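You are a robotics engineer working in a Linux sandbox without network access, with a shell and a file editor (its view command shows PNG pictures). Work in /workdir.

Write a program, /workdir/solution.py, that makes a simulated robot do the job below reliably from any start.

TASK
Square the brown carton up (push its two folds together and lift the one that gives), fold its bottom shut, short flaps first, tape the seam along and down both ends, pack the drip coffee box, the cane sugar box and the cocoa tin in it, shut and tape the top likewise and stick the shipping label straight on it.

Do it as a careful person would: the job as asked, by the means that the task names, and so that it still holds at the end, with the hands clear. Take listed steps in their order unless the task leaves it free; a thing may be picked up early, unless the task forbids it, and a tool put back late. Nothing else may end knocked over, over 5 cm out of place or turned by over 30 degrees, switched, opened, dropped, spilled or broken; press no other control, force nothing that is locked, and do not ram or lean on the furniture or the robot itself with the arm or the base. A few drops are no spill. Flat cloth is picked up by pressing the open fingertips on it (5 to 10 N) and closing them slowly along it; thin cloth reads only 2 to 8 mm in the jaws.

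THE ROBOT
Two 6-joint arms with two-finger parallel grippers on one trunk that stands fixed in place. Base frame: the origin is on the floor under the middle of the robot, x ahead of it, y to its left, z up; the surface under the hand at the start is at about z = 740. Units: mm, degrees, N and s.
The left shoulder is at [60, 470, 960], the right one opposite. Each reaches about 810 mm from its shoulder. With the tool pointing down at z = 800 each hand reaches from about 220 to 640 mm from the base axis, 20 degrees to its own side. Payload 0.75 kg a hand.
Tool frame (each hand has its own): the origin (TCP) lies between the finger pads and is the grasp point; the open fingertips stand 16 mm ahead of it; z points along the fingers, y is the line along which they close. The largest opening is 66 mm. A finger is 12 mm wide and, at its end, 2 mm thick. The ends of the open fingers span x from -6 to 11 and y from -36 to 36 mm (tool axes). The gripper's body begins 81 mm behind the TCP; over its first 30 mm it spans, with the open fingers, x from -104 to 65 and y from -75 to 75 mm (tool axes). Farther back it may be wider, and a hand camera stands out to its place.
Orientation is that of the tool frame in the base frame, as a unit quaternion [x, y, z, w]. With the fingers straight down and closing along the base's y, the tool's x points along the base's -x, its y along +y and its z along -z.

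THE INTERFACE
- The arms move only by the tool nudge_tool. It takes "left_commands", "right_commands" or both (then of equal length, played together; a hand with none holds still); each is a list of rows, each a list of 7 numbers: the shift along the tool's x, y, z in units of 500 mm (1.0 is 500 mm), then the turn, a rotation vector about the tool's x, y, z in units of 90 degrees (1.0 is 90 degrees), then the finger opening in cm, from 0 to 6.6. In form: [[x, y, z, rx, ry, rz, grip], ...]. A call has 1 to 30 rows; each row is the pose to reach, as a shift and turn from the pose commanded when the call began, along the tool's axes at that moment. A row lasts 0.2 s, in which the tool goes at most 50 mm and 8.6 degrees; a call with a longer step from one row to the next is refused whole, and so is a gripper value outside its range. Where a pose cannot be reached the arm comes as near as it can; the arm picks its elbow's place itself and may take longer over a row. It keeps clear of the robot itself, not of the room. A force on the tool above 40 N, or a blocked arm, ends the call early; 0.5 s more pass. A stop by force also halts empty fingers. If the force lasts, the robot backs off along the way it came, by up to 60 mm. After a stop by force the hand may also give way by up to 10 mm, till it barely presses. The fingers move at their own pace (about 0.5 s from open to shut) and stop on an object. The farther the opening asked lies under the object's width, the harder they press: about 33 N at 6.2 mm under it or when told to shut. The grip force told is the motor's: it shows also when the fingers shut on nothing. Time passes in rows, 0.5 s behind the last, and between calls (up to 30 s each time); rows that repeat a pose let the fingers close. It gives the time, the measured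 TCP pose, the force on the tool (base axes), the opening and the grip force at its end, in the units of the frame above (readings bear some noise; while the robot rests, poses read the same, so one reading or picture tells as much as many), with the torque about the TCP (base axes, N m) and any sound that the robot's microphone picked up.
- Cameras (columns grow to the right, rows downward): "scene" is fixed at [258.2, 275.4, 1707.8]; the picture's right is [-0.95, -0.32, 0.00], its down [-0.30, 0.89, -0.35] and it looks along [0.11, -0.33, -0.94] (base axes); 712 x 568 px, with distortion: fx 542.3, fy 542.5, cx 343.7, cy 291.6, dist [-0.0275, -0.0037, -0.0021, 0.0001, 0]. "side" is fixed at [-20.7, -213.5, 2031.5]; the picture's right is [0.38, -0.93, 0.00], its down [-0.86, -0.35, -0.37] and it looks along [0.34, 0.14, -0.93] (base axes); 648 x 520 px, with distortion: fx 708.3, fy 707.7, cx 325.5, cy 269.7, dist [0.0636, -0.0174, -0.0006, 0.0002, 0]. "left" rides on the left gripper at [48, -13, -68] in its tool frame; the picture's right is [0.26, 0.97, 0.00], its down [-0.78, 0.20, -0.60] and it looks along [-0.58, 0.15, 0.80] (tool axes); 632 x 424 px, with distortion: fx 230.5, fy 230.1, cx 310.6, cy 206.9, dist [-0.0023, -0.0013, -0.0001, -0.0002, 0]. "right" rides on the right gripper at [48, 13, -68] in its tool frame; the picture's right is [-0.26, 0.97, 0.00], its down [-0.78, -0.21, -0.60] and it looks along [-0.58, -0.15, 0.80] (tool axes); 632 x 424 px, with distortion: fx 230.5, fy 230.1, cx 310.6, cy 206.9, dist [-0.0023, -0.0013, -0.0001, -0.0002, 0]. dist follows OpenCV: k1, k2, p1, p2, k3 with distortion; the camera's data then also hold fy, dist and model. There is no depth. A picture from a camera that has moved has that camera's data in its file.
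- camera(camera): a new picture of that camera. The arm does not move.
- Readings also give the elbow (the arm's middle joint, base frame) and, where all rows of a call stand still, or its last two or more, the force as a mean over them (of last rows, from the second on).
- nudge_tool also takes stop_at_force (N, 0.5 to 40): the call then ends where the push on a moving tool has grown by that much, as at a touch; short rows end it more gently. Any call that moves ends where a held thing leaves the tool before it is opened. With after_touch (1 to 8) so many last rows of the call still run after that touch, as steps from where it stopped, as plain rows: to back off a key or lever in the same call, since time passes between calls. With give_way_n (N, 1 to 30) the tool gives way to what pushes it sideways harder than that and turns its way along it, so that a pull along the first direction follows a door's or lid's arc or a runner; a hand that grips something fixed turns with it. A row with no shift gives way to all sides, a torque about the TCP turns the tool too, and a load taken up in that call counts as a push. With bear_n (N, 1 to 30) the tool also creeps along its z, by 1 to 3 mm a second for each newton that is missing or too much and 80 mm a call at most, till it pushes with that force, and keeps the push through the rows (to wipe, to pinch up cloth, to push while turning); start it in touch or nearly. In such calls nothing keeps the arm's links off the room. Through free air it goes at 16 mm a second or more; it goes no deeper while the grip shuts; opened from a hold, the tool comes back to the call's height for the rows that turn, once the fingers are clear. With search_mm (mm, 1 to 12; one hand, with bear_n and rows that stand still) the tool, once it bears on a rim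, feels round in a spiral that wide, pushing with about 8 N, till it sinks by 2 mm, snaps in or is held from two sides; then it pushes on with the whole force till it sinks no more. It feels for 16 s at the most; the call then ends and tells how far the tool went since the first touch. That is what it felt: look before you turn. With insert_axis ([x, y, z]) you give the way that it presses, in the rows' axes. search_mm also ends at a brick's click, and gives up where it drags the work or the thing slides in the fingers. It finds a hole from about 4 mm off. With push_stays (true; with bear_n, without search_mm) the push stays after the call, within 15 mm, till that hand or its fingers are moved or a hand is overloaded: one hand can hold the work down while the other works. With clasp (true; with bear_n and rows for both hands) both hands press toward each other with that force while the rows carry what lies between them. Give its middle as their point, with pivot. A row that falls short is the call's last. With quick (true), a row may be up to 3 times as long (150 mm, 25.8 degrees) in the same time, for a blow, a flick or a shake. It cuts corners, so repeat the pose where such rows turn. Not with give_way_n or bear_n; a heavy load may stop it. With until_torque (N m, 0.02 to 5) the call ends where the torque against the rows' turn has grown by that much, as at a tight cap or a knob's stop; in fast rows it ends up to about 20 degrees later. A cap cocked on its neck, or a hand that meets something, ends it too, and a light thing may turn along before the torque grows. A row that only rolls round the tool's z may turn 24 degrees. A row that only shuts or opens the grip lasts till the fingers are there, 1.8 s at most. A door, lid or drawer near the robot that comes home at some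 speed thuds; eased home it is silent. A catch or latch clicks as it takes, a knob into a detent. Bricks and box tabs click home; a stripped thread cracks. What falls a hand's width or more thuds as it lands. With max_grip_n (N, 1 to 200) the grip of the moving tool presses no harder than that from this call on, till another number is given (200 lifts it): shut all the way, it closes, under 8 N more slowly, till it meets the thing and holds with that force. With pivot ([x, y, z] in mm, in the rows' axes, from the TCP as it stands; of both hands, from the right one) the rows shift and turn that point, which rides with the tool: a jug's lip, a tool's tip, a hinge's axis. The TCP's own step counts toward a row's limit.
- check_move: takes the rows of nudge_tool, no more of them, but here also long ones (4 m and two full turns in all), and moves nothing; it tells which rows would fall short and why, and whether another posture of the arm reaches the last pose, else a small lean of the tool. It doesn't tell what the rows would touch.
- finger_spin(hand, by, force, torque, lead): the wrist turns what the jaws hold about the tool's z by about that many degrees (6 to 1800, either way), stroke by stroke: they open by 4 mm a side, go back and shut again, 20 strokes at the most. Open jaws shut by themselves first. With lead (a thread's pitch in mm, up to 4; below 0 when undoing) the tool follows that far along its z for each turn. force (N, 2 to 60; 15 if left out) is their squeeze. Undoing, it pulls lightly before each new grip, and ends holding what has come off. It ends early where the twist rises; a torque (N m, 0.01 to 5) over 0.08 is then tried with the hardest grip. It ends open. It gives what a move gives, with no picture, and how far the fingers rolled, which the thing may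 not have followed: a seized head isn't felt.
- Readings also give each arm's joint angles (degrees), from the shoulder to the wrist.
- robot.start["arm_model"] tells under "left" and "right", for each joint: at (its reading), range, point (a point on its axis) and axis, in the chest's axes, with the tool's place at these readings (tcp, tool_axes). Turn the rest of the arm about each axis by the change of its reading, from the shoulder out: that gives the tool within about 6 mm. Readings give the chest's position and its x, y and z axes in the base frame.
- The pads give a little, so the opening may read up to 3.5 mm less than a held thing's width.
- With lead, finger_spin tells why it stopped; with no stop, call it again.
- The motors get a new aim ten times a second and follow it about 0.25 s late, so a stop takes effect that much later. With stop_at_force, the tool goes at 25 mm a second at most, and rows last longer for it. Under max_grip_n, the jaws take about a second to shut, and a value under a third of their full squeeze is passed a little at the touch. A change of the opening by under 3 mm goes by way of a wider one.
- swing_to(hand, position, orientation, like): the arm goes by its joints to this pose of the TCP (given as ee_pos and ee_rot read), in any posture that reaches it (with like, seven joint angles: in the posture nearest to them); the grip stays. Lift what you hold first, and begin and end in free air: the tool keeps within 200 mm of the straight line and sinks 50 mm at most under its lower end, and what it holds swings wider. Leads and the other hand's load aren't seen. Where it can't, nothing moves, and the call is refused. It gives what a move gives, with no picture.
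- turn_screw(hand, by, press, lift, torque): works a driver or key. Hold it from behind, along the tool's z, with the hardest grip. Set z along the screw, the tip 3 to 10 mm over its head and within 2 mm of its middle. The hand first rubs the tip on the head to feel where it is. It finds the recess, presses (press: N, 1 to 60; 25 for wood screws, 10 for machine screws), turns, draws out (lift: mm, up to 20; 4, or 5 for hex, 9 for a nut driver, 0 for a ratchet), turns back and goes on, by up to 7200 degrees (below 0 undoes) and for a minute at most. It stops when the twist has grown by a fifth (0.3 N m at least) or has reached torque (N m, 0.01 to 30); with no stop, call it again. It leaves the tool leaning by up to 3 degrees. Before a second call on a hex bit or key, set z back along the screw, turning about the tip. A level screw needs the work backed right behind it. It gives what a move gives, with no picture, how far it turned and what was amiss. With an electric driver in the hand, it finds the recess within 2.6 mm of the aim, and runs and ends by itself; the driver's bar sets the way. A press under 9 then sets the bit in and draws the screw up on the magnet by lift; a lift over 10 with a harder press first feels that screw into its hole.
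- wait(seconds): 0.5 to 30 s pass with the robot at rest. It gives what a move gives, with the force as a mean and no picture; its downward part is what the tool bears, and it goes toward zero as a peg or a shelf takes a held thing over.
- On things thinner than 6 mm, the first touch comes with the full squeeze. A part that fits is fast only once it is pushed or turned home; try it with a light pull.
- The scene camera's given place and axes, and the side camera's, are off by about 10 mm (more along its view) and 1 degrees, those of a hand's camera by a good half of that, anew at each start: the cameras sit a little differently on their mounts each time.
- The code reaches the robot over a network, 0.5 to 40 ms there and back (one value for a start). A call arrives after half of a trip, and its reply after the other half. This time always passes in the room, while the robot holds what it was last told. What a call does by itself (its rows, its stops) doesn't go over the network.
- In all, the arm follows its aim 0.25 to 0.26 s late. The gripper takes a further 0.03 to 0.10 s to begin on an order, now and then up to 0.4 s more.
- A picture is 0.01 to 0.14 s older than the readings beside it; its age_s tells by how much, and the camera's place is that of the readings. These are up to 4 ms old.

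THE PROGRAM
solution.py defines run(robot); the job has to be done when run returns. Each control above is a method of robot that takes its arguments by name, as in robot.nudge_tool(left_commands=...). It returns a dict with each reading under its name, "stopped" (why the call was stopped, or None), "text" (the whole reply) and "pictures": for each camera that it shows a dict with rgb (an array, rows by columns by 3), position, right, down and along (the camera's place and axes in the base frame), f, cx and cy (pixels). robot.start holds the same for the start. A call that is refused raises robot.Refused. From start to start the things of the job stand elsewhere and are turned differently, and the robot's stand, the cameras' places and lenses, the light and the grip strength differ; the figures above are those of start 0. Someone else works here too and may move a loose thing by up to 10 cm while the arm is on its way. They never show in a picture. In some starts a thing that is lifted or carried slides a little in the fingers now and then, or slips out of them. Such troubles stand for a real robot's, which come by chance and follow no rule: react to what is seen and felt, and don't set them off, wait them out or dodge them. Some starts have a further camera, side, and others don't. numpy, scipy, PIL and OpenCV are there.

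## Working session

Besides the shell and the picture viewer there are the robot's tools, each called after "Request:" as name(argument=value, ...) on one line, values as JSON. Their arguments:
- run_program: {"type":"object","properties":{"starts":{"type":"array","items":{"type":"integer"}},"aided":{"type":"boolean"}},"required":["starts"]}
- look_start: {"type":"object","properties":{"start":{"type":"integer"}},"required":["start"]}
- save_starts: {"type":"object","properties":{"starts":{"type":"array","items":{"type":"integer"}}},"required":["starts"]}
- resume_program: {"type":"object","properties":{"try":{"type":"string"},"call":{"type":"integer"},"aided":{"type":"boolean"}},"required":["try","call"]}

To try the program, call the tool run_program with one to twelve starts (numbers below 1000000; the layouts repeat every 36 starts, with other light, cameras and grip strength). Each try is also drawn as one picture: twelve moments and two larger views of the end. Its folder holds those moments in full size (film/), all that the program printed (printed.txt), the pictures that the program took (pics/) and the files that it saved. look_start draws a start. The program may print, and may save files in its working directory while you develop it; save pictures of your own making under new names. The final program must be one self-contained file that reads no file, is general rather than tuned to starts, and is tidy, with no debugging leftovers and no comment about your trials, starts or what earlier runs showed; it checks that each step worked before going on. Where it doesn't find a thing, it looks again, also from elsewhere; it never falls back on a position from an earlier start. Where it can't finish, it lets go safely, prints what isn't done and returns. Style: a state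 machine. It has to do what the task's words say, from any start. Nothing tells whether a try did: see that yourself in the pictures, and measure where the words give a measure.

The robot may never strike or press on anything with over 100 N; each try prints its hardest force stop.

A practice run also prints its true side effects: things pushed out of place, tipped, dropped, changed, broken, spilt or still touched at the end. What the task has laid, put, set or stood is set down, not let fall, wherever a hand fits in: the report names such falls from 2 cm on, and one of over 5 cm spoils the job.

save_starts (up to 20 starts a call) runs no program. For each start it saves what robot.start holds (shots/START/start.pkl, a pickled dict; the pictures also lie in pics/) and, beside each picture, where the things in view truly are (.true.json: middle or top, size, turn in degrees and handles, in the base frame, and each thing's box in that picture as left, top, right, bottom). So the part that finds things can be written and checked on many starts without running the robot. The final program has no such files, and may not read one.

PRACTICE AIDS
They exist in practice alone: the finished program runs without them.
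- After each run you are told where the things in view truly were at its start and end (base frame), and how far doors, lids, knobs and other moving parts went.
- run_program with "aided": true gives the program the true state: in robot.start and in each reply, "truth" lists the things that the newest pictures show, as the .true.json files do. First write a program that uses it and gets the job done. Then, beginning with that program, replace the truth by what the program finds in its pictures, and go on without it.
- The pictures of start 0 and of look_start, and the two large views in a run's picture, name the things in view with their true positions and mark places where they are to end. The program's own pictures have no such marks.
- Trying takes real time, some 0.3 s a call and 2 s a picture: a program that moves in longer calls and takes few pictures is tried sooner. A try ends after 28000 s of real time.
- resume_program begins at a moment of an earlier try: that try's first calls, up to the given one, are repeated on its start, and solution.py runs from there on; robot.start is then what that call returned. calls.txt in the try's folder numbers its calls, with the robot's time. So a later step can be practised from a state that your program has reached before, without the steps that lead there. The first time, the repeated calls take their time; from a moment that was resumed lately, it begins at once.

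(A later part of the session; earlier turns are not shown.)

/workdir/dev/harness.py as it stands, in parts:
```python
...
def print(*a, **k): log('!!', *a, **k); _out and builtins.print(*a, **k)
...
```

```bash
cd /workdir; cat src/f_folding.py; cat tools/b.sh tools/s.sh tools/o.sh; ls dev tools
```

```text
# ------------------------------------------------------------------------------- handling the carton

def slide(hands, arm, name, start, end, grip, press):
    """Drag a thing over the table under the fingertips."""
    twist, top = wrap(end.heading - start.heading, 180), hands.blocks[name].top - 2
    own = heading_of((start.origin + end.origin) / 2 - arm.shoulder)
    places = [start.origin, end.origin]
    if norm(end.origin - start.origin) < 4 * abs(twist):
        places.insert(1, (start.origin + end.origin) / 2 + start.v * np.sign(400 - start.origin[0] or 1) * 35)
    drags = [0.3 * press * unit(b - a) for a, b in itertools.pairwise(places)]

    def path(pitch):
        def on(k, height, push=NONE):
            heading = own + twist * (k / (len(places) - 1) - 0.5)
            return arm.pose(places[k] * LEVEL + (top + height) * Z, pitch, heading, 0, grip, push, LOWER_EDGE)

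        last, down = len(drags), -press * Z
        dragging = [on(k + j, 0, drag + down) for k, drag in enumerate(drags) for j in (0, 1)]
        return [on(0, 90), on(0, 12), on(0, 0, down), *dragging, on(last, 0, down), on(last, 12), on(last, 90)]

    arm.tip = LOWER_EDGE
    poses = hands.enter(arm, [path(pitch) for pitch in (80, 65, 50, 38, 28)], ("carton", name))
    for leg, step in ((poses[:2], 20), (poses[2:-1], 9), (poses[-1:], 20)):
        hands.move(**{arm.name: leg}, step=step)


def spring_open(hands, flat, arrived):
    """Push the flat carton's two folds together and lift the right one. Returns the crease that stays on the table."""
    left, right = hands.arms
    u = flat.u

    def at_folds(left_u, left_z, right_u, right_z, push=0):
        return (left.pose(flat.at(left_u, 0, left_z), 68, flat.heading, 0, 0, push * u, LOWER_EDGE),
                right.pose(flat.at(right_u, 0, right_z), 58, flat.heading + 180, 0, 0, -push * u, LOWER_EDGE))

    left.tip = right.tip = LOWER_EDGE
    for arm, over, down in zip(hands.arms, at_folds(-194, 830, 200, 830), at_folds(-194, 752, 200, 752)):
        hands.enter(arm, [[over, down]])
    arrived()
    hands.move(*at_folds(-194, 752, 200, 752))
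    hands.move(*at_folds(-194, TABLE - 6, 200, TABLE - 6), step=6)
    low, high = hands.tip(left)[2] - 3, hands.tip(right)[2] + 3
    hands.move(*at_folds(-194, low, 200, high))
    hands.move(*at_folds(-186, low, 180, high), step=6)
    near, far = ((hands.tip(arm) - flat.origin) @ u for arm in hands.arms)
    hands.move(*at_folds(near, low, far, high, 21))
    hands.move(*at_folds(near, low, far - 4, high + 24, 21), step=4)
    if (hands.tip(right) - hands.tip(left)) @ u < 335:
        raise Setback("a fingertip slipped off a fold")
    return flat.at(34, 0, low + 5.5)


def bend_over(hands, crease, heading, start):
    """With a fingertip at each fold, open the carton far past square, so that it springs back to square."""
    left, right = hands.arms
    u, most = toward(heading), 135

    def squeeze(angle, lift, left_pitch, right_pitch, push):
        (ca, sa), (cb, sb) = cos_sin(lift), cos_sin(angle - lift)
        a, b = crease + 210 * (sa * Z - ca * u), crease + 150 * (sb * Z + cb * u)
        along, outside = unit(b - a), 1 + min(angle, 90) / 30
        return (left.pose(a - outside * along, left_pitch, heading, 0, 0, push * along, UPPER_EDGE),
                right.pose(b + outside * along, right_pitch, heading + 180, 0, 0, -push * along, UPPER_EDGE))

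    left.tip = right.tip = UPPER_EDGE
    there = [squeeze(t, ramp(t, (50, 0), (most, 40)), ramp(t, (15, 68), (60, 45), (most, 15)), ramp(t, (30, 58), (most, 30)),
                     ramp(t, (10, 17), (25, 12), (45, 10), (90, 5), (most, 4))) for t in np.arange(start + 4, most + 1, 4)]
    back = [squeeze(t, ramp(t, (94, 0), (most, 40)), ramp(t, (100, 42), (most, 15)), 30, ramp(t, (90, 0), (most, 4)))
            for t in range(most - 4, 89, -4)]
    if start > 20:
        for arm, pose, side in zip(hands.arms, there[0], (-u, u)):
            outside = pose.pushing(NONE).shifted(20 * side + 4 * Z)
            hands.enter(arm, [[outside.shifted(90 * Z), outside]])
        hands.move(*(arm.goal.shifted(-90 * Z) for arm in hands.arms))
        hands.move(*there[0], step=6)
    for first in range(0, len(there), 5):
        hands.move(*zip(*there[first:first + 5]), step=30)
    hands.wait(5)
    hands.move(*zip(*back), step=30)
    hands.move(left.goal.pushing(NONE).shifted(25 * Z - 40 * u), right.goal.pushing(NONE).shifted(50 * u), step=10)
    hands.move(left.goal.shifted(130 * Z - 30 * u), right.goal.shifted(60 * Z + 30 * u), step=30)


def clasp_path(arm, keys, roll):
    """One hand's way while the carton is carried between the open fingertips of both. A key holds the carton's
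    middle (x, y, z), its heading, how far it is turned about its length, and the hand's pitch."""
    side, held = -arm.sign, []
    for *middle, heading, turned, pitch in [keys[0], *between(keys, lambda d: max(norm(d[:3]) / 20, *abs(d[3:]) / 5))]:
        inward, co = side * toward(heading), cos_sin(side * turned + roll)[0]
        R = pitched(heading_of(inward), 0, side * turned + roll) @ turn(pitch * co / max(co * co, 0.5) * Y)
        held.append(Pose(vec(*middle) - 111 * inward - R @ TIP, R, OPEN, 13 * inward))
    (first, into), (last, out) = ((pose.pushing(NONE), unit(pose.push)) for pose in (held[0], held[-1]))
    return [first.shifted(70 * Z - 32 * into), first.shifted(-30 * into), first, *held,
            last, last.shifted(-25 * out), last.shifted(200 * Z - 35 * out)]


def clasp_and_carry(hands, options, arrived):
    """Carry the carton by its end walls. An option holds the keys and the rolls that the hands may begin with."""
    for arm in hands.arms:
        arm.tip = TIP
    plans = max(([hands.plan(arm, [clasp_path(arm, keys, roll) for roll in rolls]) for arm in hands.arms]
                 for keys, rolls in options), key=lambda pair: min(plan.room for plan in pair))
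    left, right = (hands.enter(arm, [plan.path] if plan.path else []) for arm, plan in zip(hands.arms, plans))
    arrived()
    for k in (1, 2, 3):
        hands.move(left[k], right[k], step=15)
    for first in range(4, len(left) - 3, 12):
        hands.move(left[first:min(first + 12, len(left) - 3)], right[first:min(first + 12, len(left) - 3)], step=30)
        if norm(hands.tip(hands.right) - hands.tip(hands.left)) < 185:
            raise Setback("the carton slipped from the hands")
    for k in (-3, -2, -1):
        hands.move(left[k], right[k], step=15 if k < -1 else 30)


def both_ends(hands, box, script, arrived):
    """Let each hand work on its end of the carton. script(pose, end, flip) gives the legs of a hand's way, each with
    the time to wait after it; pose is the arm's, with its heading set; flip is the roll that the hand works at."""
    chosen = []
    for arm, end, heading in ((hands.left, -1, None), (hands.right, 1, box.heading + 168)):
        def pose(point, pitch, roll, grip, push=NONE, tip=TIP, arm=arm, heading=heading):
            return arm.pose(point, pitch, heading, roll, grip, push, tip)

        arm.tip = TIP
        scripts = [script(pose, end, flip) for flip in (0, 180)]
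        paths = [[pose for leg, _ in legs for pose in leg] for legs in scripts]
        path = hands.enter(arm, paths)
        chosen.append(scripts[path is paths[1]])
    arrived()
    for (left, dwell), (right, _) in zip(*chosen):
        hands.move(left, right, step=15)
        if dwell:
            hands.wait(dwell)


def splay_flaps(hands, box, flaps, arrived):
    """Bend all four upper flaps outward; box is at the height of the short flaps' creases."""
    def script(pose, end, flip):
        def bend(out, half, pitches, leaning):
            def on(angle, off=0):
                co, si = cos_sin(angle)
                normal = out * co + Z * si
                point = box.origin + out * (half - 56 * si) + Z * (6 + 56 * co) - normal * (4 + off)
                push = normal * np.clip(-angle / 8, 0, 3.5) * (off == 0)
                return pose(point, ramp(angle, (-55, pitches[0]), (0, pitches[1])), flip, 0, push)

            start = max(leaning, 0)
            above = on(start, 18).shifted(55 * Z)
            return [([above.shifted(20 * Z + 80 * end * box.u * (half == HALF_WIDTH)), above], 0),
                    ([on(start, 18), on(start)], 0),
                    ([on(t) for t in np.linspace(start, -55, 14)], 3),
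                    ([on(-27, 3), on(-5, 12), on(-5, 12).shifted(70 * Z)], 0)]

        return (bend(-end * box.v, HALF_WIDTH, (62, 62), max(flaps[2:]))
                + bend(end * box.u, HALF_LENGTH, (58, 72), max(flaps[:2])))

    both_ends(hands, box, script, arrived)


def fold_flaps(hands, box, flaps, deepest, arrived):
    """Crease the short flaps in; then, with one finger holding a short flap down, roll the other finger over a long
    flap; then crease the long flaps. They spring back partly and hold the short ones under them."""
    start, lane = min(*flaps[:2], 0), (68 if max(flaps[2:]) < -10 else 44)

    def script(pose, end, flip):
        out = -end * box.v

        def short(angle, off=0):
            co, si = cos_sin(angle)
            normal = end * box.u * co + Z * si
            return pose(box.at(end * (HALF_LENGTH - 48 * si), 0, 48 * co) + normal * (3 + off),
                        ramp(angle, (-30, 22), (0, 28), (90, 40), (114, 48)), flip, 40,
                        -normal * min(4, (angle - start) / 20) * (off == 0))

        def inner(u, z, roll, down=0, inward=0, v=25):
            return pose(box.at(end * u, -end * v, z), 31, flip + roll, OPEN, -down * Z - inward * out,
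                        TIP + (34 if flip else -34) * Y)

        def pinch(u, inner_v, angle, radius, down, inward):
            co, si = cos_sin(angle)
            outer_v, outer_z = HALF_WIDTH - radius * si + 2 * co, 3.5 + radius * co + 2 * si
            across, up = outer_v - inner_v, (outer_z + 3) / cos_sin(31)[0]
            return pose(box.at(end * u, -end * (inner_v + outer_v) / 2, (outer_z - 3) / 2), 31,
                        flip + math.degrees(math.atan2(up, across)), min(math.hypot(across, up) - 3, OPEN),
                        -down * Z - inward * out)

        def long(angle, off=0):
            co, si = cos_sin(angle)
            normal, radius = out * co + Z * si, ramp(angle, (30, 58), (90, 48))
            return pose(box.at(end * 25, -end * (HALF_WIDTH - radius * si), 3.5 + radius * co) + normal * (3 + off), 52,
                        flip, 0, -normal * ramp(angle, (25, 1), (60, 5.5), (90, 8)) * (off == 0))

        rolling = [inner(70, -3, roll, ramp(roll, (30, 2), (78, 3.5)), ramp(roll, (30, 0), (50, 2.8), (78, 3.6)))
                   for roll in np.linspace(21, 78, 11)]
        pinching = [pinch(*key) for key in between([(53, 25, 38, 64, 4, 3.6), (56, 22, 52, 60, 5, 3.3),
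                                                    (58, 18, 66, 58, 5, 3)], lambda change: 3)]
        return [([short(start, 35).shifted(70 * Z), short(start, 35)], 0), ([short(start, 3)], 0),
                ([short(t) for t in np.linspace(start + 5, deepest, 14)], 4),
                ([short(t, 1) for t in (100, 90, 75, 60)], 0),
                ([pose(box.at(end * 140, 0, 50), 31, flip, OPEN), inner(150, 50, 10, v=lane)], 0),
                ([inner(70, 45, 10, v=lane - 2)], 0),
                ([inner(70, 20, 10, v=lane / 2 + 14), inner(70, -3, 15, 2, lane > 50)], 0),
                (rolling[:5], 0), (rolling[5:], 0), (pinching[:3], 0), (pinching[3:], 8),
                ([inner(70, -3, 88, 2, 2)], 0), ([inner(100, 20, 85)], 0),
                ([inner(150, 55, 60), inner(150, 110, 0), long(25, 25).shifted(50 * Z)], 0), ([long(25, 18)], 0),
                ([long(t) for t in np.linspace(25, 90, 14)], 8), ([long(90, 20), long(90, 70)], 0)]

    both_ends(hands, box, script, arrived)


def hold_shut(hands, box):
    """Press both long flaps down, with one of the left hand's fingertips on each."""
    arm = hands.left
    arm.tip = TIP
    path = hands.enter(arm, [[arm.pose(box.at(-40, 0, z), 45, push=-push * Z) for z, push in ((85, 0), (35, 2), (8, 7))]])
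    for pose in path:
        hands.move(left=pose, step=8)


# tools/b.sh ['python settings']  -> solution.py with the harness;  tools/b.sh final -> without
cd /workdir; if [ "$1" = final ]; then cat src/*.py > solution.py; else (cat src/*.py dev/harness.py; echo "$1") > solution.py; fi; python3 -m py_compile solution.py
# tools/s.sh RUNNO : short summary of a batch
for d in /workdir/runs/$1_start*; do echo "== ${d##*/} $(grep '^#' $d/out.txt | tail -1)"; grep -E '^(!!|  = tape|  MOVED|  STOP|  SOUND|  REFUSED|  SHORT|  = in carton.*False|Trace|[A-Za-z]*Error)' $d/out.txt | sed -E 's/\[ +/[/g; s/ +/ /g' | cut -c1-${W:-110} | head -${N:-14}; done
# tools/o.sh RUN [from-state-call] [to]  : out.txt between calls
awk -v a=${2:-0} -v b=${3:-99999} '{if(match($0,/^(# |   [mt])[0-9]+/)){s=substr($0,RSTART,RLENGTH);gsub(/[^0-9]/,"",s);n=s+0} if(n>=a&&n<=b)print}' /workdir/runs/$1/out.txt | sed -E 's/\[ +/[/g; s/ +/ /g; s/ \]/]/g' | cut -c1-${W:-160}
dev:
dry_settings.py
e1.py
e10.py
e11.py
e12.py
e13.py
e14.py
e15.py
e16.py
e17.py
e18.py
e19.py
e2.py
e20.py
e21.py
e22.py
e3.py
e4.py
e5.py
e6.py
e7.py
e8.py
e9.py
harness.py
lib0.py
lib1.py
plan.py
s1.py
s2.py
s3.py
s4.py
s5.py
s6.py
s7.py
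src_055
t.py
why.py
x1.py

tools:
b.sh
cal1.py
cal2.py
cam.py
col.py
crop.py
dry.py
ed.py
ends.py
fingers.py
gunturn.py
jf.py
jf2.py
jf3.py
last.sh
layout.py
mk.sh
montage.py
o.sh
out.sh
s.sh
v.py
vis0.py
```

```bash
cd /workdir; cat dev/harness.py; cat tools/v.py; tools/s.sh 057
```

```text
# ======== development harness (not part of the final program)
import os, pickle, builtins, time, traceback
np.set_printoptions(precision=1, suppress=True, linewidth=200)
_out = open('out.txt', 'a', buffering=1) if 'runs' in os.getcwd() else None
def log(*a, **k): builtins.print(*a, file=_out, **k)
def print(*a, **k): log('!!', *a, **k); _out and builtins.print(*a, **k)
class Spy:
    def __init__(s, robot, n=0):
        s.r, s.n, s.start, s.Refused, s.T, s.now, s.log, s.t = robot, n, robot.start, robot.Refused, {}, {}, [], 0; s.note(robot.start)
    def note(s, r):
        t = r.get('truth') or []; s.now = {x['name']: x for x in (t['things'] if isinstance(t, dict) else t)}
        for k, x in s.now.items():
            if k in s.T and 'centre' in x and (k == 'brown carton' or 'carton' not in k) and k != 'leaflet' and (d := norm(vec(*x['centre']) - s.T[k]['centre'])) > 25 and min(norm(vec(*r.get(a + '_ee_pos', (0, 0, 0))) - x['centre']) for a in ('left', 'right')) > (60 if 'gun' not in k and 'carton' not in k else 230) and 'left_ee_pos' in r: log(f'  MOVED {s.n}', k, np.round(s.T[k]['centre']), '->', np.round(x['centre']))
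        s.T.update(s.now); s.t = r.get('time', s.t)
    def __getattr__(s, name):
        if name.startswith('__'): raise AttributeError(name)
        def call(**k):
            s.n += 1
            try: r = getattr(s.r, name)(**k)
            except s.Refused as e: log(f'  REFUSED {s.n}', str(e)[:150]); raise
            s.note(r); s.log.append((s.n, name, {k: v for k, v in r.items() if k != 'pictures'}))
            for l in r['text'].split('\n'):
                if 'out of reach' in l: log(f'  SHORT {s.n}', l[:5], l[50:190])
                if l.startswith('stopped'): log(f'  STOP {s.n}', l[8:100])
                if l.startswith('heard') and re.sub('rip|snap|[, ]', '', l[6:]): log(f'  SOUND {s.n}', l[6:80])
            return r
        return call
SPY = JOB = None
def flapstate():
    return ' '.join(f"{''.join(w[0] for w in n.split()[2:])}={t['now']:.0f}" for n, t in sorted(SPY.now.items()) if 'now' in t and 'carton' in n and abs(t['now']) > 2.5 and abs(t['now'] - 90) > 1.5 and 'back wall' not in n and 'right wall' not in n)
def true_carton():
    T = SPY.T
    try:
        p, q = vec(*T['brown carton back wall']['pivot']), vec(*T['brown carton left wall']['pivot']); u = unit(p - q)
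        v = unit(q - vec(*T['brown carton left wall']['centre']) - 1.75 * u); return np.r_[(p + q) / 2 - 75 * v, heading_of(u)]
    except KeyError: return np.zeros(4)
def hook(owner, name):
    def deco(f):
        old = owner[name] if isinstance(owner, dict) else getattr(owner, name)
        def new(*a, **k): return f(old, *a, **k)
        owner.__setitem__(name, new) if isinstance(owner, dict) else setattr(owner, name, new)
    return deco
@hook(Hands, 'move')
def _(old, s, left=None, right=None, **k):
    try: old(s, left, right, **k)
    finally:
        log(f'   m{SPY.n}', *[f"{a.name[0]} {s.tip(a).round().astype(int)} e{s.lag(a).round().astype(int)} F{np.round(s.reading[a.name+'_contact_force']).astype(int)} g{s.gap(a):.0f}" + (f" D{d:.0f}" if (d := norm(a.order.p - s.reading[a.name+'_ee_pos'])) > 45 else '')
                            for a, p in zip(s.arms, (left, right)) if p is not None], flapstate())
@hook(Hands, 'enter')
def _(old, s, arm, paths, touching=('carton',)):
    p = s.plan(arm, paths, touching); log(f'  enter {SPY.n} {arm.name} room {p.room:.0f} option', [k for k, x in enumerate(paths) if x is p.path], None if p.q is None else p.q.round().astype(int))
    return old(s, arm, paths, touching)
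PICS = []
@hook(Eyes, 'shoot')
def _(old, s, camera):
    r = old(s, camera); r[0]['n'] = SPY.n; return r
@hook(Picture, '__init__')
def _(old, s, shot, *a): old(s, shot, *a); s.n = shot.get('n', 0); PICS.append((s.n, s.p, s.R))
@hook(Picture, 'remounted')
def _(old, s, *a): old(s, *a); PICS.append((s.n, s.p, s.R)); return s
def overlay(shape, r, pictures):
    for k, p in enumerate(pictures):
        f = f'see_{p.n:04d}.jpg'; im = cv2.imread(f) if os.path.exists(f) else np.clip(p.rgb - 4, 0, 255).astype('u1')[..., ::-1].copy()
        for q in p.silhouette(shape.hulls(r.x), None if r.nudges is None else r.nudges[k]):
            cv2.polylines(im, [(np.clip(q, -2000, 2000) * 16).round().astype('i4')], True, (0, 255, 0) if r.quality > .6 else (0, 0, 255), 1, cv2.LINE_AA, 4)
        cv2.imwrite(f, im)
@hook(globals(), 'find')
def _(old, shape, expected, pictures, *a):
    t = time.process_time(); r = old(shape, expected, pictures, *a); overlay(shape, r, pictures)
    log(f'  find {[p.n for p in pictures]} {shape.colour} q {r.quality:.2f}', r.x, f'{time.process_time() - t:.1f}s'); return r
@hook(globals(), 'fit')
def _(old, shape, guess, pictures, cov=None):
    r = old(shape, guess, pictures, cov)
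    if cov is not None or shape.spread[0] < 10: overlay(shape, r, pictures); log(f'  fit {[p.n for p in pictures]} q {r.quality:.2f}', r.x)
    return r
@hook(Eyes, 'calibrate')
def _(old, s, flat):
    x = old(s, flat)
    for a in s.hands.arms: log('  cal', a.name, a.zero, a.mount)
    return x
@hook(Scene, 'see_flat')
def _(old, s, *a):
    r = old(s, *a); t = SPY.T.get('brown carton back wall')
    if t: u = unit((vec(*t['pivot']) - SPY.T['brown carton left wall']['pivot']) * LEVEL); log('  = flat', s.carton, 'err', s.carton - np.r_[(t['pivot'] - 180 * u)[:2], heading_of(u)])
    return r
@hook(Scene, 'see_carton')
def _(old, s, *a):
    r = old(s, *a); t = true_carton(); log('  = carton', s.carton, 'flaps', np.round(s.flaps).astype(int), *(['err', s.carton[:2] - t[:2], '%.1f' % wrap(s.carton[2] - t[3], 180), 'z %.0f' % t[2], flapstate()] if SPY.T else [])); return r
@hook(Scene, 'see_good')
def _(old, s, name, *a):
    old(s, name, *a); t = SPY.T.get(name); g = s.goods[name]
    if t: log('  =', name, g.origin[:2], 'err', g.origin[:2] - t['centre'][:2], '%.0f' % wrap(g.heading - t['yaw'], 1 if 'tin' in name else 180))
@hook(Scene, 'see_label')
def _(old, s, *a):
    old(s, *a); t = SPY.T.get('shipping label'); g = s.label
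    if t: log('  = label', g.origin[:2], 'err', g.origin[:2] - t['centre'][:2], '%.1f' % wrap(g.heading - t['yaw'] - 90, 180))
@hook(Scene, 'see_gun')
def _(old, s, *a):
    old(s, *a); t = SPY.T.get('red tape gun'); g = s.gun
    if t: log('  = gun', g.origin[:2], 'err', (g.at(-197, 33) - Frame(*t['centre'][:2], t['yaw']).at(141.5 - 197, 33 - 50.5))[:2], '%.1f' % wrap(g.heading - t['yaw']))
def true_roller(s):
    g = SPY.now.get('red tape gun')
    if not g: return ''
    from scipy.optimize import least_squares
    c, h = vec(*g['centre']), vec(*g['handles'][0]); G0 = s.hands.where(s.arm).R @ GUN_GRIP[1].T
    G = turn(least_squares(lambda x: np.r_[c + turn(x) @ G0 @ vec(-93.3, -17.2, 0) - h, 100 * ((turn(x) @ G0)[:, 2] @ G0[:, 1])], np.zeros(3)).x) @ G0
    t = true_carton(); u = toward(s.box.heading + wrap(t[3] - s.box.heading, 180)); o = c + G @ vec(141.5, -50.5, 0) - t[:3] - 52 * Z
    return 'true %.0f %.0f v %.0f psi %.0f' % (-o @ u, o[2], o @ np.cross(Z, u), math.degrees(math.atan2(-G[2, 0], G[:, 0] @ u)))
@hook(TapeRun, 'go')
def _(old, s, *keys, **k):
    n = len(s.hands.sounds); r = old(s, *keys, **k); log(f'   t{SPY.n}', true_roller(s), 'est %.0f %.0f' % tuple(s.place), 'want', *np.round(s.key).astype(int), 'gap %.1f' % s.hands.gap(s.arm), *s.hands.sounds[n:]); return r
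@hook(Scene, 'see_tape')
def _(old, s):
    r = old(s); log('  = tape', *(f'{100 * x:.0f}' for x in r)); return r
@hook(Scene, 'in_carton')
def _(old, s, name):
    r = old(s, name); t = SPY.T.get(name); b = s.creases; c = true_carton(); log('  = in carton', name, r, *([np.round([(t['centre'] - c[:3]) @ b.u, (t['centre'] - c[:3]) @ b.v, t['centre'][2]]), 'yaw %.0f' % wrap(t['yaw'] - c[3], 180)] if t else [])); return r
@hook(globals(), 'measure_grip')
def _(old, eyes, grip, spread):
    r = old(eyes, grip, spread); GRIPS.append((SPY.n, grip, r, eyes.hands.where(eyes.hands.right)[:2], SPY.now.get('red tape gun'))); return r
GRIPS = []
@hook(Job, 'advance')
def _(old, s):
    robot, s.hands.robot = s.hands.robot, None
    pickle.dump((plain(s), SPY.T), open(f'state_{SPY.n}.pkl', 'wb')); s.hands.robot = robot
    log(f'# {SPY.n} {s.state} t={SPY.t:.0f} real={time.time() - T0:.0f}')
    if s.state in STOP: s.state = None; s.todo = []; return
    old(s)
def plain(o, seen=None):
    """classes of this file by name, so that a later version can load them"""
    if isinstance(o, tuple) and hasattr(o, '_fields'): return ('@nt', type(o).__name__, [plain(x) for x in o])
    if isinstance(o, Eyes): return ('@eyes', o.bare, o.slack is CAMERA_SLACK, o.scene_mount)
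    if isinstance(o, Hands): return ('@hands', [plain(a) for a in o.arms], plain(o.blocks), {k: v for k, v in o.reading.items() if k != 'pictures'})
    if isinstance(o, (Job, Arm, Frame)): return ('@', type(o).__name__, plain(o.__dict__))
    if isinstance(o, Scene): return {k: plain(v) for k, v in o.__dict__.items() if k not in ('hands', 'eyes', 'outline')} | dict(outline=o.outline and o.outline.x)
    if isinstance(o, Counter): return o
    if isinstance(o, dict): return {k: plain(v) for k, v in o.items()}
    if isinstance(o, list): return [plain(x) for x in o]
    return o
def revive(o):
    if isinstance(o, tuple) and o and isinstance(o[0], str) and o[0] == '@nt': return globals()[o[1]](*map(revive, o[2]))
    if isinstance(o, tuple) and o and isinstance(o[0], str) and o[0] == '@': x = object.__new__(globals()[o[1]]); x.__dict__.update(revive(o[2])); return x
    if isinstance(o, Counter): return o
    if isinstance(o, dict): return {k: revive(v) for k, v in o.items()}
    if isinstance(o, list): return [revive(x) for x in o]
    return o
STOP = (); RESUME = None; STATE = None; T0 = time.time()
def run(robot):
    global SPY, JOB
    SPY = Spy(robot, RESUME[1] if RESUME else 0); JOB = job = Job(SPY)
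    if RESUME:
        d, T = pickle.load(open(f'/workdir/runs/{RESUME[0]}/state_{RESUME[1]}.pkl', 'rb')); d = d[2]; h, e = d.pop('hands'), d.pop('eyes'); SPY.T = {**T, **SPY.T}
        job.scene.__dict__.update(revive(d.pop('scene'))); job.__dict__.update(revive(d)); job.eyes.bare = e[1]; job.eyes.scene_mount = e[3]; x = job.scene.outline; job.scene.outline = None if x is None else Sighting({3: FLAT_CARTON, 4: TUBE, 8: standing_carton(False), 12: standing_carton(True)}[len(x)], x, 1, None); job.eyes.slack = CAMERA_SLACK if e[2] else LOOSE_CAMERA_SLACK
        for a, b in zip(job.hands.arms, revive(h[1])): a.__dict__.update(b.__dict__)
        job.hands.blocks = revive(h[2]); job.hands.reading = {**h[3], **job.hands.reading}; job.state = STATE or job.state; job.setbacks.clear()
    try: job.run()
    except Exception: log(traceback.format_exc()); raise
    finally: log(f'# {SPY.n} end t={SPY.t:.0f} real={time.time() - T0:.0f}'); pickle.dump((SPY.log, PICS), open('log.pkl', 'wb')); pickle.dump(GRIPS, open('grips.pkl', 'wb'))
import json,glob,pickle,sys,time,os
from PIL import Image
for f in sorted(glob.glob('/workdir/src/[a-h]_*.py')): exec(open(f).read())
np.set_printoptions(precision=1,suppress=True,linewidth=170)
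sys.path.insert(0,'/workdir/tools'); from layout import things
def shot(f):
    d=json.load(open(f.replace('.png','.json'))); d['rgb']=np.array(Image.open(f).convert('RGB')); return d
def pic(f,slack=LOOSE_CAMERA_SLACK):
    d=shot(f); u,_,vt=np.linalg.svd(np.column_stack([d['right'],d['down'],d['along']])); return Picture(d,vec(*d['position']),u@vt,slack)
def draw(p,shape,s,k=0,col=(0,255,0),im=None):
    im=np.clip(p.rgb-4,0,255).astype('u1')[...,::-1].copy() if im is None else im
    for q in p.silhouette(shape.hulls(s.x),None if s.nudges is None else s.nudges[k]): cv2.polylines(im,[(np.clip(q,-2000,2000)*16).round().astype('i4')],True,col,1,cv2.LINE_AA,4)
    return im
def sheet(ims,cols,scale=1,f='/workdir/view/m.png'):
    h=max(i.shape[0] for i in ims); w=max(i.shape[1] for i in ims); ims=[cv2.copyMakeBorder(i,0,h-i.shape[0],0,w-i.shape[1],0) for i in ims]; ims+=[ims[0]*0]*(-len(ims)%cols)
    cv2.imwrite(f,cv2.resize(np.vstack([np.hstack(ims[i:i+cols]) for i in range(0,len(ims),cols)]),None,fx=scale,fy=scale,interpolation=cv2.INTER_AREA))
def runpic(run,n):
    L,P=pickle.load(open(f'/workdir/runs/{run}/log.pkl','rb')); P={k:(p,R) for k,p,R in P}; ns=[k for k,name,_ in L if name=='camera']
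    f=sorted(glob.glob(f'/workdir/runs/{run}/pics/*.png'),key=lambda f:int(os.path.basename(f).split('_')[0]))[ns.index(n)-len(ns)]
    p=Picture(shot(f),*P[n],CAMERA_SLACK); p.n=n; return p
def truth(run,n):
    T={}
    for k,_,r in pickle.load(open(f'/workdir/runs/{run}/log.pkl','rb'))[0]:
        t=r.get('truth') or []; t=t['things'] if isinstance(t,dict) else t
        if k<=n: T.update({x['name']:x for x in t})
    return T
def runhands(run,n):
    """Hands with the calibration and the readings of call n"""
    L=pickle.load(open(f'/workdir/runs/{run}/log.pkl','rb'))[0]; r={}
    for k,_,x in L:
        if k<=n: r.update(x)
    h=Hands(type('R',(),dict(start=r))); f=sorted(glob.glob(f'/workdir/runs/{run}/state_*.pkl'),key=os.path.getmtime)[-1]
    for a,b in zip(h.arms,pickle.load(open(f,'rb'))[0][2]['hands'][1]): a.zero,a.mount=b[2]['zero'],b[2]['mount']
    return h
== 057_start14 # 619 end t=958 real=1619
 = tape 34 32 34 57 52 53 53 52 52 51 50 48 58 51 47
 STOP 430 in row 3 (right hand): the held thing left the tool; the commanded pose is now the measured 
 STOP 431 in row 2 (right hand): the held thing left the tool; the commanded pose is now the measured 
 = tape 15 15 18 58 50 52 53 52 51 50 49 49 56 51 46
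== 057_start16 # 93 end t=129 real=175
!! clear_table: the good is not in the fingers
!! clear_table: the good is not in the fingers
!! clear_table: the good is not in the fingers
!! clear_table: the good is not in the fingers
!! Not done: squaring the carton, shutting the bottom, taping the bottom, packing the drip coffee box, packing
== 057_start18 # 664 end t=1018 real=1719
 MOVED 55 cane sugar box [357. 162. 755.] -> [332. 196. 755.]
 MOVED 56 cane sugar box [332. 196. 755.] -> [298. 241. 755.]
!! square: a fingertip slipped off a fold
 = tape 44 38 38 59 51 52 51 50 51 51 51 48 32 26 23
 = tape 30 36 40 56 51 51 52 51 50 49 49 51 25 24 22
== 057_start2 # 636 end t=982 real=1660
 MOVED 59 cane sugar box [337. 180. 755.] -> [328. 224. 755.]
 MOVED 60 cane sugar box [328. 224. 755.] -> [323. 249. 755.]
 STOP 121 in row 3 (left hand): the force on the tool passed its limit at 40 N (the readings are from 
!! square: stopped in row 3 (left hand): the force on the tool passed its limit at 40 N (the readings are from
 = tape 14 14 18 9 51 51 52 49 48 49 50 49 29 25 28
 = tape 16 17 19 57 51 50 51 51 50 50 48 54 26 25 24
== 057_start22 # 801 end t=1188 real=2095
!! tape: the roller did not find the carton
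 = tape 48 49 49 101 62 65 94 96 73 62 24 68 22 7 3
 STOP 371 in row 16 (right hand): the held thing left the tool; the commanded pose is now the measured
!! tape: stopped in row 16 (right hand): the held thing left the tool; the commanded pose is now the measured 
 MOVED 376 red tape gun [495. -355. 827.] -> [504. -331. 827.]
 = tape 42 43 47 10 53 52 52 52 51 51 51 49 43 49 45
 MOVED 407 red tape gun [504. -331. 827.] -> [458. -408. 789.]
 MOVED 454 cane sugar box [424. 293. 755.] -> [480. 320. 755.]
 STOP 613 in row 5 (right hand): the force on the tool passed its limit at 46 N (the readings are from
!! tape: stopped in row 5 (right hand): the force on the tool passed its limit at 46 N (the readings are from 
 STOP 681 in row 5 (right hand): the force on the tool passed its limit at 43 N (the readings are from
!! tape: stopped in row 5 (right hand): the force on the tool passed its limit at 43 N (the readings are from 
 STOP 722 in row 5 (right hand): the force on the tool passed its limit at 41 N (the readings are from
!! tape: stopped in row 5 (right hand): the force on the tool passed its limit at 41 N (the readings are from 
== 057_start28 # 185 end t=257 real=373
!! square: the carton has been moved
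!! square: the carton has been moved
!! square: the carton has been moved
!! square: the carton has been moved
!! Not done: squaring the carton, shutting the bottom, taping the bottom, packing the drip coffee box, packing
== 057_start29 # 213 end t=298 real=464
!! stand_up: the carton has been moved
!! stand_up: the carton has been moved
!! stand_up: the carton has been moved
!! stand_up: the carton has been moved
!! Not done: shutting the bottom, taping the bottom, packing the drip coffee box, packing the cane sugar box, 
== 057_start33 # 616 end t=958 real=1624
 = tape 12 12 14 40 51 52 52 51 50 51 50 48 42 37 36
 = tape 12 13 15 57 51 51 52 51 50 51 48 49 33 28 26
== 057_start5 # 73 end t=95 real=146
!! clear_table: the left arm has no room for this
!! clear_table: the left arm has no room for this
!! clear_table: the left arm has no room for this
!! clear_table: the left arm has no room for this
!! Not done: squaring the carton, shutting the bottom, taping the bottom, packing the drip coffee box, packing
== 057_start84 # 669 end t=945 real=1657
!! tape: the roller did not find the carton
!! tape: the roller is stuck
 = tape 38 34 35 50 2 1 1 1 2 3 2 4 6 2 2
 = tape 27 26 28 44 51 51 52 51 51 51 50 48 40 29 26
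!! pack: the drip coffee box does not stay where it was seen
 = in carton drip coffee box False [-345. 261. 761.] yaw 53
!! pack: the drip coffee box does not stay where it was seen
 = in carton drip coffee box False [-345. 261. 761.] yaw 53
!! pack: the drip coffee box does not stay where it was seen
 = in carton drip coffee box False [-345. 261. 761.] yaw 53
!! pack: the drip coffee box does not stay where it was seen
!! Not done: packing the drip coffee box, packing the cane sugar box, packing the cocoa tin, shutting the top,
```

```bash
cd /workdir; grep -n '^#\|^!!' runs/057_start84/out.txt | head -30; grep -n '^#\|^!!' runs/057_start22/out.txt | head -30
```

```text
1:# 0 calibrate t=0 real=0
8:# 47 survey t=57 real=80
20:# 56 clear_table t=66 real=93
35:# 71 clear_table t=90 real=131
52:# 89 clear_table t=120 real=174
53:# 89 lay_out t=120 real=174
62:# 100 square t=135 real=193
81:# 120 stand_up t=170 real=248
97:# 144 shut t=205 real=300
120:# 177 check_flaps t=280 real=430
125:# 186 hold t=291 real=448
132:# 192 tape t=299 real=461
199:!! tape: the roller did not find the carton
210:# 248 check_tape t=388 real=651
214:# 255 check_flaps t=395 real=669
217:# 261 hold t=402 real=682
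224:# 267 tape t=412 real=694
290:!! tape: the roller is stuck
301:# 324 check_tape t=506 real=865
306:# 352 hold t=537 real=915
313:# 360 tape t=548 real=929
442:# 443 check_tape t=669 real=1202
448:# 460 turn_over t=690 real=1238
462:# 475 splay t=722 real=1288
476:# 496 pack t=764 real=1363
505:!! pack: the drip coffee box does not stay where it was seen
506:# 531 check_packing t=802 real=1423
510:# 544 pack t=814 real=1443
539:!! pack: the drip coffee box does not stay where it was seen
540:# 577 check_packing t=850 real=1496
1:# 0 calibrate t=0 real=0
8:# 46 survey t=55 real=76
20:# 55 clear_table t=64 real=89
35:# 69 clear_table t=87 real=124
51:# 83 clear_table t=111 real=160
52:# 83 lay_out t=111 real=160
61:# 95 square t=130 real=184
80:# 115 stand_up t=165 real=239
96:# 139 shut t=201 real=289
119:# 172 check_flaps t=277 real=416
124:# 181 hold t=288 real=433
131:# 187 tape t=296 real=447
225:!! tape: the roller did not find the carton
236:# 258 check_tape t=403 real=661
241:# 286 hold t=433 real=702
248:# 294 tape t=443 real=716
369:!! tape: stopped in row 16 (right hand): the held thing left the tool; the commanded pose is now the measured one
372:# 376 check_tape t=562 real=933
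378:# 391 turn_over t=580 real=961
392:# 406 splay t=612 real=1012
407:# 427 pack t=655 real=1082
423:# 446 check_packing t=686 real=1129
425:# 450 pack t=690 real=1135
449:# 477 check_packing t=731 real=1198
451:# 481 pack t=735 real=1205
466:# 498 check_packing t=764 real=1245
468:# 502 shut t=768 real=1251
491:# 533 check_flaps t=840 real=1377
496:# 542 hold t=851 real=1391
503:# 549 tape t=859 real=1404
```

```bash
cd /workdir; W=150 tools/o.sh 057_start84 186 324 | grep -v '^ m.* r \[' 
```

```text
# 186 hold t=291 real=448
 enter 186 left room 14 option [0] [60 14 92 0 29 0]
 m188 l [344 -23 997] e[-1 0 -1] F[0 0 2] g66 bbf=52 fbf=52 lbf=87 rbf=87
 m189 l [345 -23 948] e[0 0 0] F[0 -2 6] g66 bbf=61 fbf=62 lbf=88 rbf=88
 m190 l [346 -24 923] e[1 -1 2] F[-1 -1 14] g66 
 find [192] card q 0.97 [368.1 -51.7 -54. -0.5 90. 90. 90. 102.7 0. -1. -1.5 0.] 0.1s
 = carton [368.1 -51.7 -54.2] flaps [90 90 90 90] err [-4.8 5.3] -0.5 z 866 
# 192 tape t=299 real=461
 enter 192 right room 13 option [2] [-2 7 116 0 57 162]
 find [196] red q 0.95 [369.6 -488.2 9.5] 0.1s
 = gun [602.4 -482.8] err [-2.7 2.1] -0.5
 enter 196 right room 13 option [2] [-2 7 116 0 57 162]
 fit [204] q 0.40 [-1.9 6.9 -0.9 -1.9]
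 t207 true -130 55 v 17 psi 142 est -125 65 want -126 65 145 0 0 gap 21.9
 fit [209] q 0.46 [0.1 -1.6 3.1 1.6]
 t210 true -151 -61 v 3 psi 167 est -155 -48 want -156 -48 170 0 0 gap 21.9
 t211 true -128 -64 v 3 psi 167 est -132 -50 want -132 -48 170 0 0 gap 21.9
 t212 true -120 -62 v 4 psi 167 est -124 -48 want -120 -48 170 2 0 gap 21.9
 t213 true -121 -61 v 3 psi 167 est -120 -47 want -120 -48 170 2 0 gap 21.9
 t214 true -121 -60 v 2 psi 167 est -120 -47 want -120 -48 170 4 -1 gap 21.9
 t215 true -121 -52 v 3 psi 168 est -120 -40 want -120 -40 170 4 -1 gap 21.9
 t216 true -121 -48 v 2 psi 167 est -120 -34 want -120 -32 170 4 -1 gap 21.9
 t217 true -120 -38 v 1 psi 167 est -121 -25 want -120 -24 170 4 -1 gap 21.9 rip
 t218 true -121 -31 v 2 psi 167 est -120 -17 want -120 -16 170 4 -1 gap 21.9
 t219 true -121 -21 v 5 psi 168 est -120 -9 want -120 -8 170 4 -1 gap 21.9 rip
 t220 true -120 -13 v 2 psi 168 est -120 -0 want -120 0 170 4 -1 gap 21.9 rip
 t221 true -121 -6 v 3 psi 167 est -120 8 want -120 8 170 4 -1 gap 21.9
 t222 true -112 6 v 1 psi 168 est -112 21 want -120 16 170 4 -1 gap 21.9
 t223 true -112 21 v 2 psi 168 est -112 23 want -114 24 170 0 0 gap 21.9
 t224 true -114 22 v 3 psi 138 est -108 24 want -108 24 140 0 0 gap 21.9
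 fit [226] q 0.67 [-2.1 -1.2 0.3 2.3]
 t227 true -111 32 v 1 psi 95 est -99 27 want -101 26 98 0 0 gap 21.9
 t228 true -111 25 v 3 psi 95 est -99 21 want -101 19 98 0 0 gap 21.9
 t229 true -113 7 v -1 psi 94 est -101 3 want -101 12 98 0 4 gap 21.9
 t230 true -119 2 v 3 psi 94 est -106 7 want -101 12 98 0 4 gap 21.9 rip
 t231 true -121 -9 v 1 psi 93 est -107 1 want -101 12 98 0 4 gap 21.9
 t232 true -122 -21 v 2 psi 93 est -107 0 want -101 12 98 0 4 gap 21.9
 t233 true -122 -33 v 2 psi 93 est -108 1 want -101 12 98 0 4 gap 21.9
 t234 true -120 -44 v 5 psi 94 est -107 1 want -101 12 98 0 4 gap 21.9
 t235 true -122 -55 v 2 psi 93 est -108 1 want -101 12 98 0 4 gap 21.9
 t236 true -120 -66 v 4 psi 94 est -108 1 want -101 12 98 0 4 gap 21.9
!! tape: the roller did not find the carton
 m237 l [337 -5 1029] e[2 2 0] F[0 0 -2] g66 
 t238 true -120 -60 v 11 psi 95 est -101 18 want -101 18 98 0 0 gap 21.9
 t239 true -194 -20 v 3 psi 117 est -172 62 want -170 60 120 0 0 gap 21.9
# 248 check_tape t=388 real=651
 find [251, 255] card q 0.78 [360.6 -42. -52.9 0.4 90. 90. 85.7 72.4 -0.2 -0.6 -1. 0.5] 2.5s
 = carton [360.6 -42. -52.7] flaps [90 90 86 72] err [-4.1 3.6] -0.3 z 866 
# 255 check_flaps t=395 real=669
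 find [258, 261] card q 0.77 [360.8 -42.6 -53. -0.8 90. 90. 86.8 47.8 -2.4 -0.8 -1.1 -1.4] 2.5s
 = carton [360.8 -42.6 -53.4] flaps [90 90 87 48] err [-3.9 3.] -1.1 z 866 
# 261 hold t=402 real=682
 enter 261 left room 14 option [0] [60 11 96 0 28 0]
 m263 l [337 -10 996] e[0 1 -2] F[0 -1 2] g66 
 m264 l [335 -9 941] e[-2 2 -7] F[-1 1 2] g66 
 m265 l [339 -10 923] e[2 1 2] F[-1 2 14] g66 
 find [267] card q 0.98 [361.8 -44.2 -53. -1.4 90. 90. 90. 107.9 0. -1. -1.4 0.] 0.1s
 = carton [361.8 -44.2 -53.7] flaps [90 90 90 90] err [-4.9 6.] -0.8 z 866 
# 267 tape t=412 real=694
 enter 267 right room 13 option [2] [-2 7 116 0 57 162]
 find [271] red q 0.95 [375.7 -491.8 17.3] 0.1s
 = gun [605.7 -454.9] err [-1.9 2.8] -0.7
 enter 271 right room 14 option [0] [-2 8 115 0 58 161]
 find [274] red q 0.94 [375.7 -491.9 17.3] 0.1s
 = gun [605.6 -455.] err [-1.9 2.7] -0.7
 enter 274 right room 14 option [0] [-2 8 115 0 58 161]
 fit [282] q 0.44 [-3.4 5.1 0. -0.1]
 t285 true -121 61 v 23 psi 145 est -124 66 want -126 65 145 0 0 gap 21.9
 fit [287] q 0.49 [-3.2 -0.1 7.8 -0.3]
 t288 true -150 -53 v -4 psi 169 est -156 -49 want -156 -48 170 0 0 gap 21.9
 t289 true -126 -57 v -5 psi 169 est -132 -50 want -132 -48 170 0 0 gap 21.9
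 t290 true -121 -55 v -3 psi 169 est -125 -50 want -120 -48 170 2 0 gap 21.9
 t291 true -121 -52 v -6 psi 169 est -121 -48 want -120 -48 170 2 0 gap 21.9
 t292 true -120 -52 v -5 psi 170 est -121 -47 want -120 -48 170 4 -1 gap 21.9
 t293 true -121 -47 v -6 psi 170 est -120 -42 want -120 -40 170 4 -1 gap 21.9
 t294 true -121 -39 v -4 psi 169 est -121 -33 want -120 -32 170 4 -1 gap 21.9 rip rip
 t295 true -121 -30 v -6 psi 170 est -120 -24 want -120 -24 170 4 -1 gap 21.9
 t296 true -120 -21 v -3 psi 169 est -120 -15 want -120 -16 170 4 -1 gap 21.9
 t297 true -121 -17 v -5 psi 169 est -120 -10 want -120 -8 170 4 -1 gap 21.9
 t298 true -120 -9 v -3 psi 169 est -121 -1 want -120 0 170 4 -1 gap 21.9
 t299 true -114 7 v -5 psi 170 est -113 13 want -120 8 170 4 -1 gap 21.9 rip
 t300 true -109 18 v -7 psi 169 est -109 24 want -114 24 170 0 0 gap 21.9
 t301 true -110 18 v -3 psi 139 est -106 23 want -108 24 140 0 0 gap 21.9
 fit [303] q 0.43 [-2.9 -0.5 0.1 0.4]
 t304 true -108 20 v 6 psi 97 est -100 26 want -101 26 98 0 0 gap 21.9
 t305 true -109 13 v 8 psi 96 est -101 20 want -101 19 98 0 0 gap 21.9
 t306 true -114 6 v 5 psi 96 est -106 12 want -101 12 98 0 4 gap 21.9
 t307 true -122 -6 v 4 psi 81 est -112 -0 want -81 12 90 0 5 gap 22.9
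 t308 true -78 14 v 18 psi 103 est -77 20 want -96 12 97 0 5 gap 21.8
 t309 true -74 13 v 17 psi 93 est -93 15 want -81 12 90 0 5 gap 22.5
 t310 true -67 13 v 21 psi 94 est -63 20 want -77 12 90 0 5 gap 21.9
 t311 true -64 15 v 22 psi 95 est -89 15 want -81 12 90 0 5 gap 22.7
 t312 true -58 13 v 21 psi 96 est -56 19 want -73 12 90 0 5 gap 21.9
!! tape: the roller is stuck
 m313 l [330 6 1030] e[2 1 2] F[0 -1 -3] g66 
 t314 true -68 14 v 19 psi 92 est -74 19 want -73 18 90 0 0 gap 22.2
 t315 true -170 54 v 23 psi 120 est -169 62 want -170 60 120 0 0 gap 21.7
# 324 check_tape t=506 real=865
```

```bash
cd /workdir; cat > tools/taperr.py <<'E'
import re,sys,glob
for d in sorted(sum((glob.glob(f'/workdir/runs/{r}_start*') for r in sys.argv[1:]),[])):
    rows=[]
    for l in open(d+'/out.txt'):
        m=re.match(r'\s+t(\d+) true (\S+) (\S+) v (\S+) psi (\S+) est (\S+) (\S+) want (\S+) (\S+) (\S+) (\S+) (\S+) gap (\S+)',l)
        if m: rows.append([float(x) for x in m.groups()])
        if l.startswith('#') and rows:
            def f(c):
                r=next((r for r in rows if c(r)),None)
                return '%4.0f %3.0f v%3.0f p%2.0f'%(r[1]-r[5],r[2]-r[6],r[3],r[4]-r[9]) if r else ' '*17
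            print(d.split('/')[-1].ljust(12),int(rows[0][0]),'| free',f(lambda r:r[7]==-132),'| edge',f(lambda r:r[7]==-114),'| land',f(lambda r:r[9]==98 and r[8]==19),'| mid',f(lambda r:r[7]>-25 and r[11]==5),'| 78',f(lambda r:r[7]==78),'| far',f(lambda r:r[7]>125 and r[9]==24)); rows=[]
E
python3 tools/taperr.py 056 057
```

```text
056_start2   219 | free    1  -3 v  3 p-2 | edge    0  -6 v  1 p-2 | land   -4  -2 v 14 p-1 | mid    0   2 v 14 p 0 | 78   -5   1 v 10 p-1 | far    1  -3 v 17 p 0
056_start22  202 | free    1  -6 v -0 p-1 | edge   -1  -4 v  0 p-1 | land   -5   0 v 11 p-1 | mid   -2   1 v 12 p-1 | 78   -1   2 v 12 p-1 | far   -4   0 v 14 p-1
056_start3   206 | free    1   1 v -2 p 0 | edge    1  -4 v -3 p 0 | land   -3  -4 v 18 p-1 | mid    2   1 v 12 p 0 | 78   -4   2 v  8 p-2 | far    1  -5 v  7 p 0
056_start3   454 | free    1   0 v  2 p-1 | edge    0   1 v  0 p-1 | land   -3  -2 v 12 p-1 | mid   -2   1 v  8 p-1 | 78   -8   3 v  6 p-3 | far    2  -5 v  7 p-1
056_start84  207 | free    2  -7 v -2 p-1 | edge    0  -2 v -2 p-2 | land   -8   5 v 13 p-2 | mid   -6   1 v 12 p-1 | 78  -10   2 v  9 p-2 | far    0  -2 v  8 p-1
056_start84  331 | free    3  -3 v -2 p-1 | edge    0  -5 v -2 p-1 | land   -7  -2 v  6 p-2 | mid   -4   0 v  3 p-1 | 78   -6   2 v  4 p-1 | far   -3  -2 v  5 p 0
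056_start84  572 | free    1  -7 v -4 p-1 | edge    0  -3 v-10 p-1 | land   -8   0 v  7 p-2 | mid   -3   1 v  6 p-1 | 78   -9   3 v -0 p-2 | far                  
056_start84  683 | free    3  -5 v -3 p-1 | edge    0  -6 v -8 p 0 | land   -7  -4 v 11 p-1 | mid   -3   1 v  6 p 0 | 78  -10   3 v  2 p-2 | far                  
057_start14  229 | free    0  -1 v -4 p 0 | edge    2  -4 v -4 p 0 | land    3  -3 v -1 p 0 | mid    4   1 v -2 p 0 | 78    3  -1 v -2 p 1 | far   -4   1 v -2 p 0
057_start14  471 | free    1  -2 v -0 p 0 | edge    0  -3 v -1 p-1 | land   -2   0 v  1 p-1 | mid   -2   0 v  1 p-1 | 78    1   0 v  1 p-1 | far   -3   1 v -0 p-1
057_start18  272 | free    2  -6 v -0 p-2 | edge    0  -5 v  1 p-2 | land   -5   0 v  2 p-2 | mid   -4   0 v  4 p-1 | 78   -6   1 v  4 p-1 | far   -4   1 v  6 p-2
057_start18  517 | free   -2  -4 v  4 p-1 | edge    0  -5 v  7 p-1 | land   -5   0 v -2 p-2 | mid   -1   1 v  1 p-1 | 78   -3   2 v  1 p-2 | far   -3   0 v  3 p-1
057_start2   244 | free    1   0 v  7 p-1 | edge    1   0 v  5 p-1 | land   -2   0 v  3 p 0 | mid    0   0 v  3 p 0 | 78   -5   2 v  5 p-1 | far    3  -7 v  9 p 0
057_start2   487 | free    1   1 v  2 p 0 | edge    1  -4 v  1 p-2 | land   -3  -1 v  3 p-1 | mid   -2   0 v  2 p 0 | 78   -2   2 v  1 p-1 | far    1  -2 v  6 p 0
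057_start22  202 | free   73 -30 v -6 p-12 | edge   -2  -5 v-22 p-1 | land  -61 -63 v 24 p 5 | mid                   | 78                   | far                  
057_start22  312 | free    1  -8 v -6 p-2 | edge   -1  -6 v -4 p-2 | land   -5   2 v -2 p-2 | mid   -5   1 v  1 p-2 | 78   -6   1 v  6 p-2 | far   -1   1 v  9 p-2
057_start33  222 | free   -4   0 v -7 p-1 | edge    0  -4 v -8 p-1 | land   -2   0 v -7 p-1 | mid    0   1 v -9 p-1 | 78    3   1 v -8 p-1 | far    0  -1 v -3 p-1
057_start33  463 | free   -3  -1 v -9 p-1 | edge    0  -7 v -9 p-3 | land   -6   2 v -5 p-2 | mid   -2   0 v -4 p-1 | 78   -3   3 v -2 p-2 | far    2  -3 v  1 p-1
057_start84  207 | free    4 -14 v  3 p-3 | edge    0  -2 v  2 p-2 | land  -12   4 v  3 p-3 | mid                   | 78                   | far                  
057_start84  285 | free    6  -7 v -5 p-1 | edge    0  -6 v -7 p-1 | land   -8  -7 v  8 p-2 | mid                   | 78                   | far                  
057_start84  375 | free    1  -5 v -3 p-1 | edge    0  -4 v -5 p 0 | land   -5  -4 v 10 p-1 | mid   -4   1 v  6 p-1 | 78   -7   3 v  6 p-1 | far   -3   0 v 11 p 0
```

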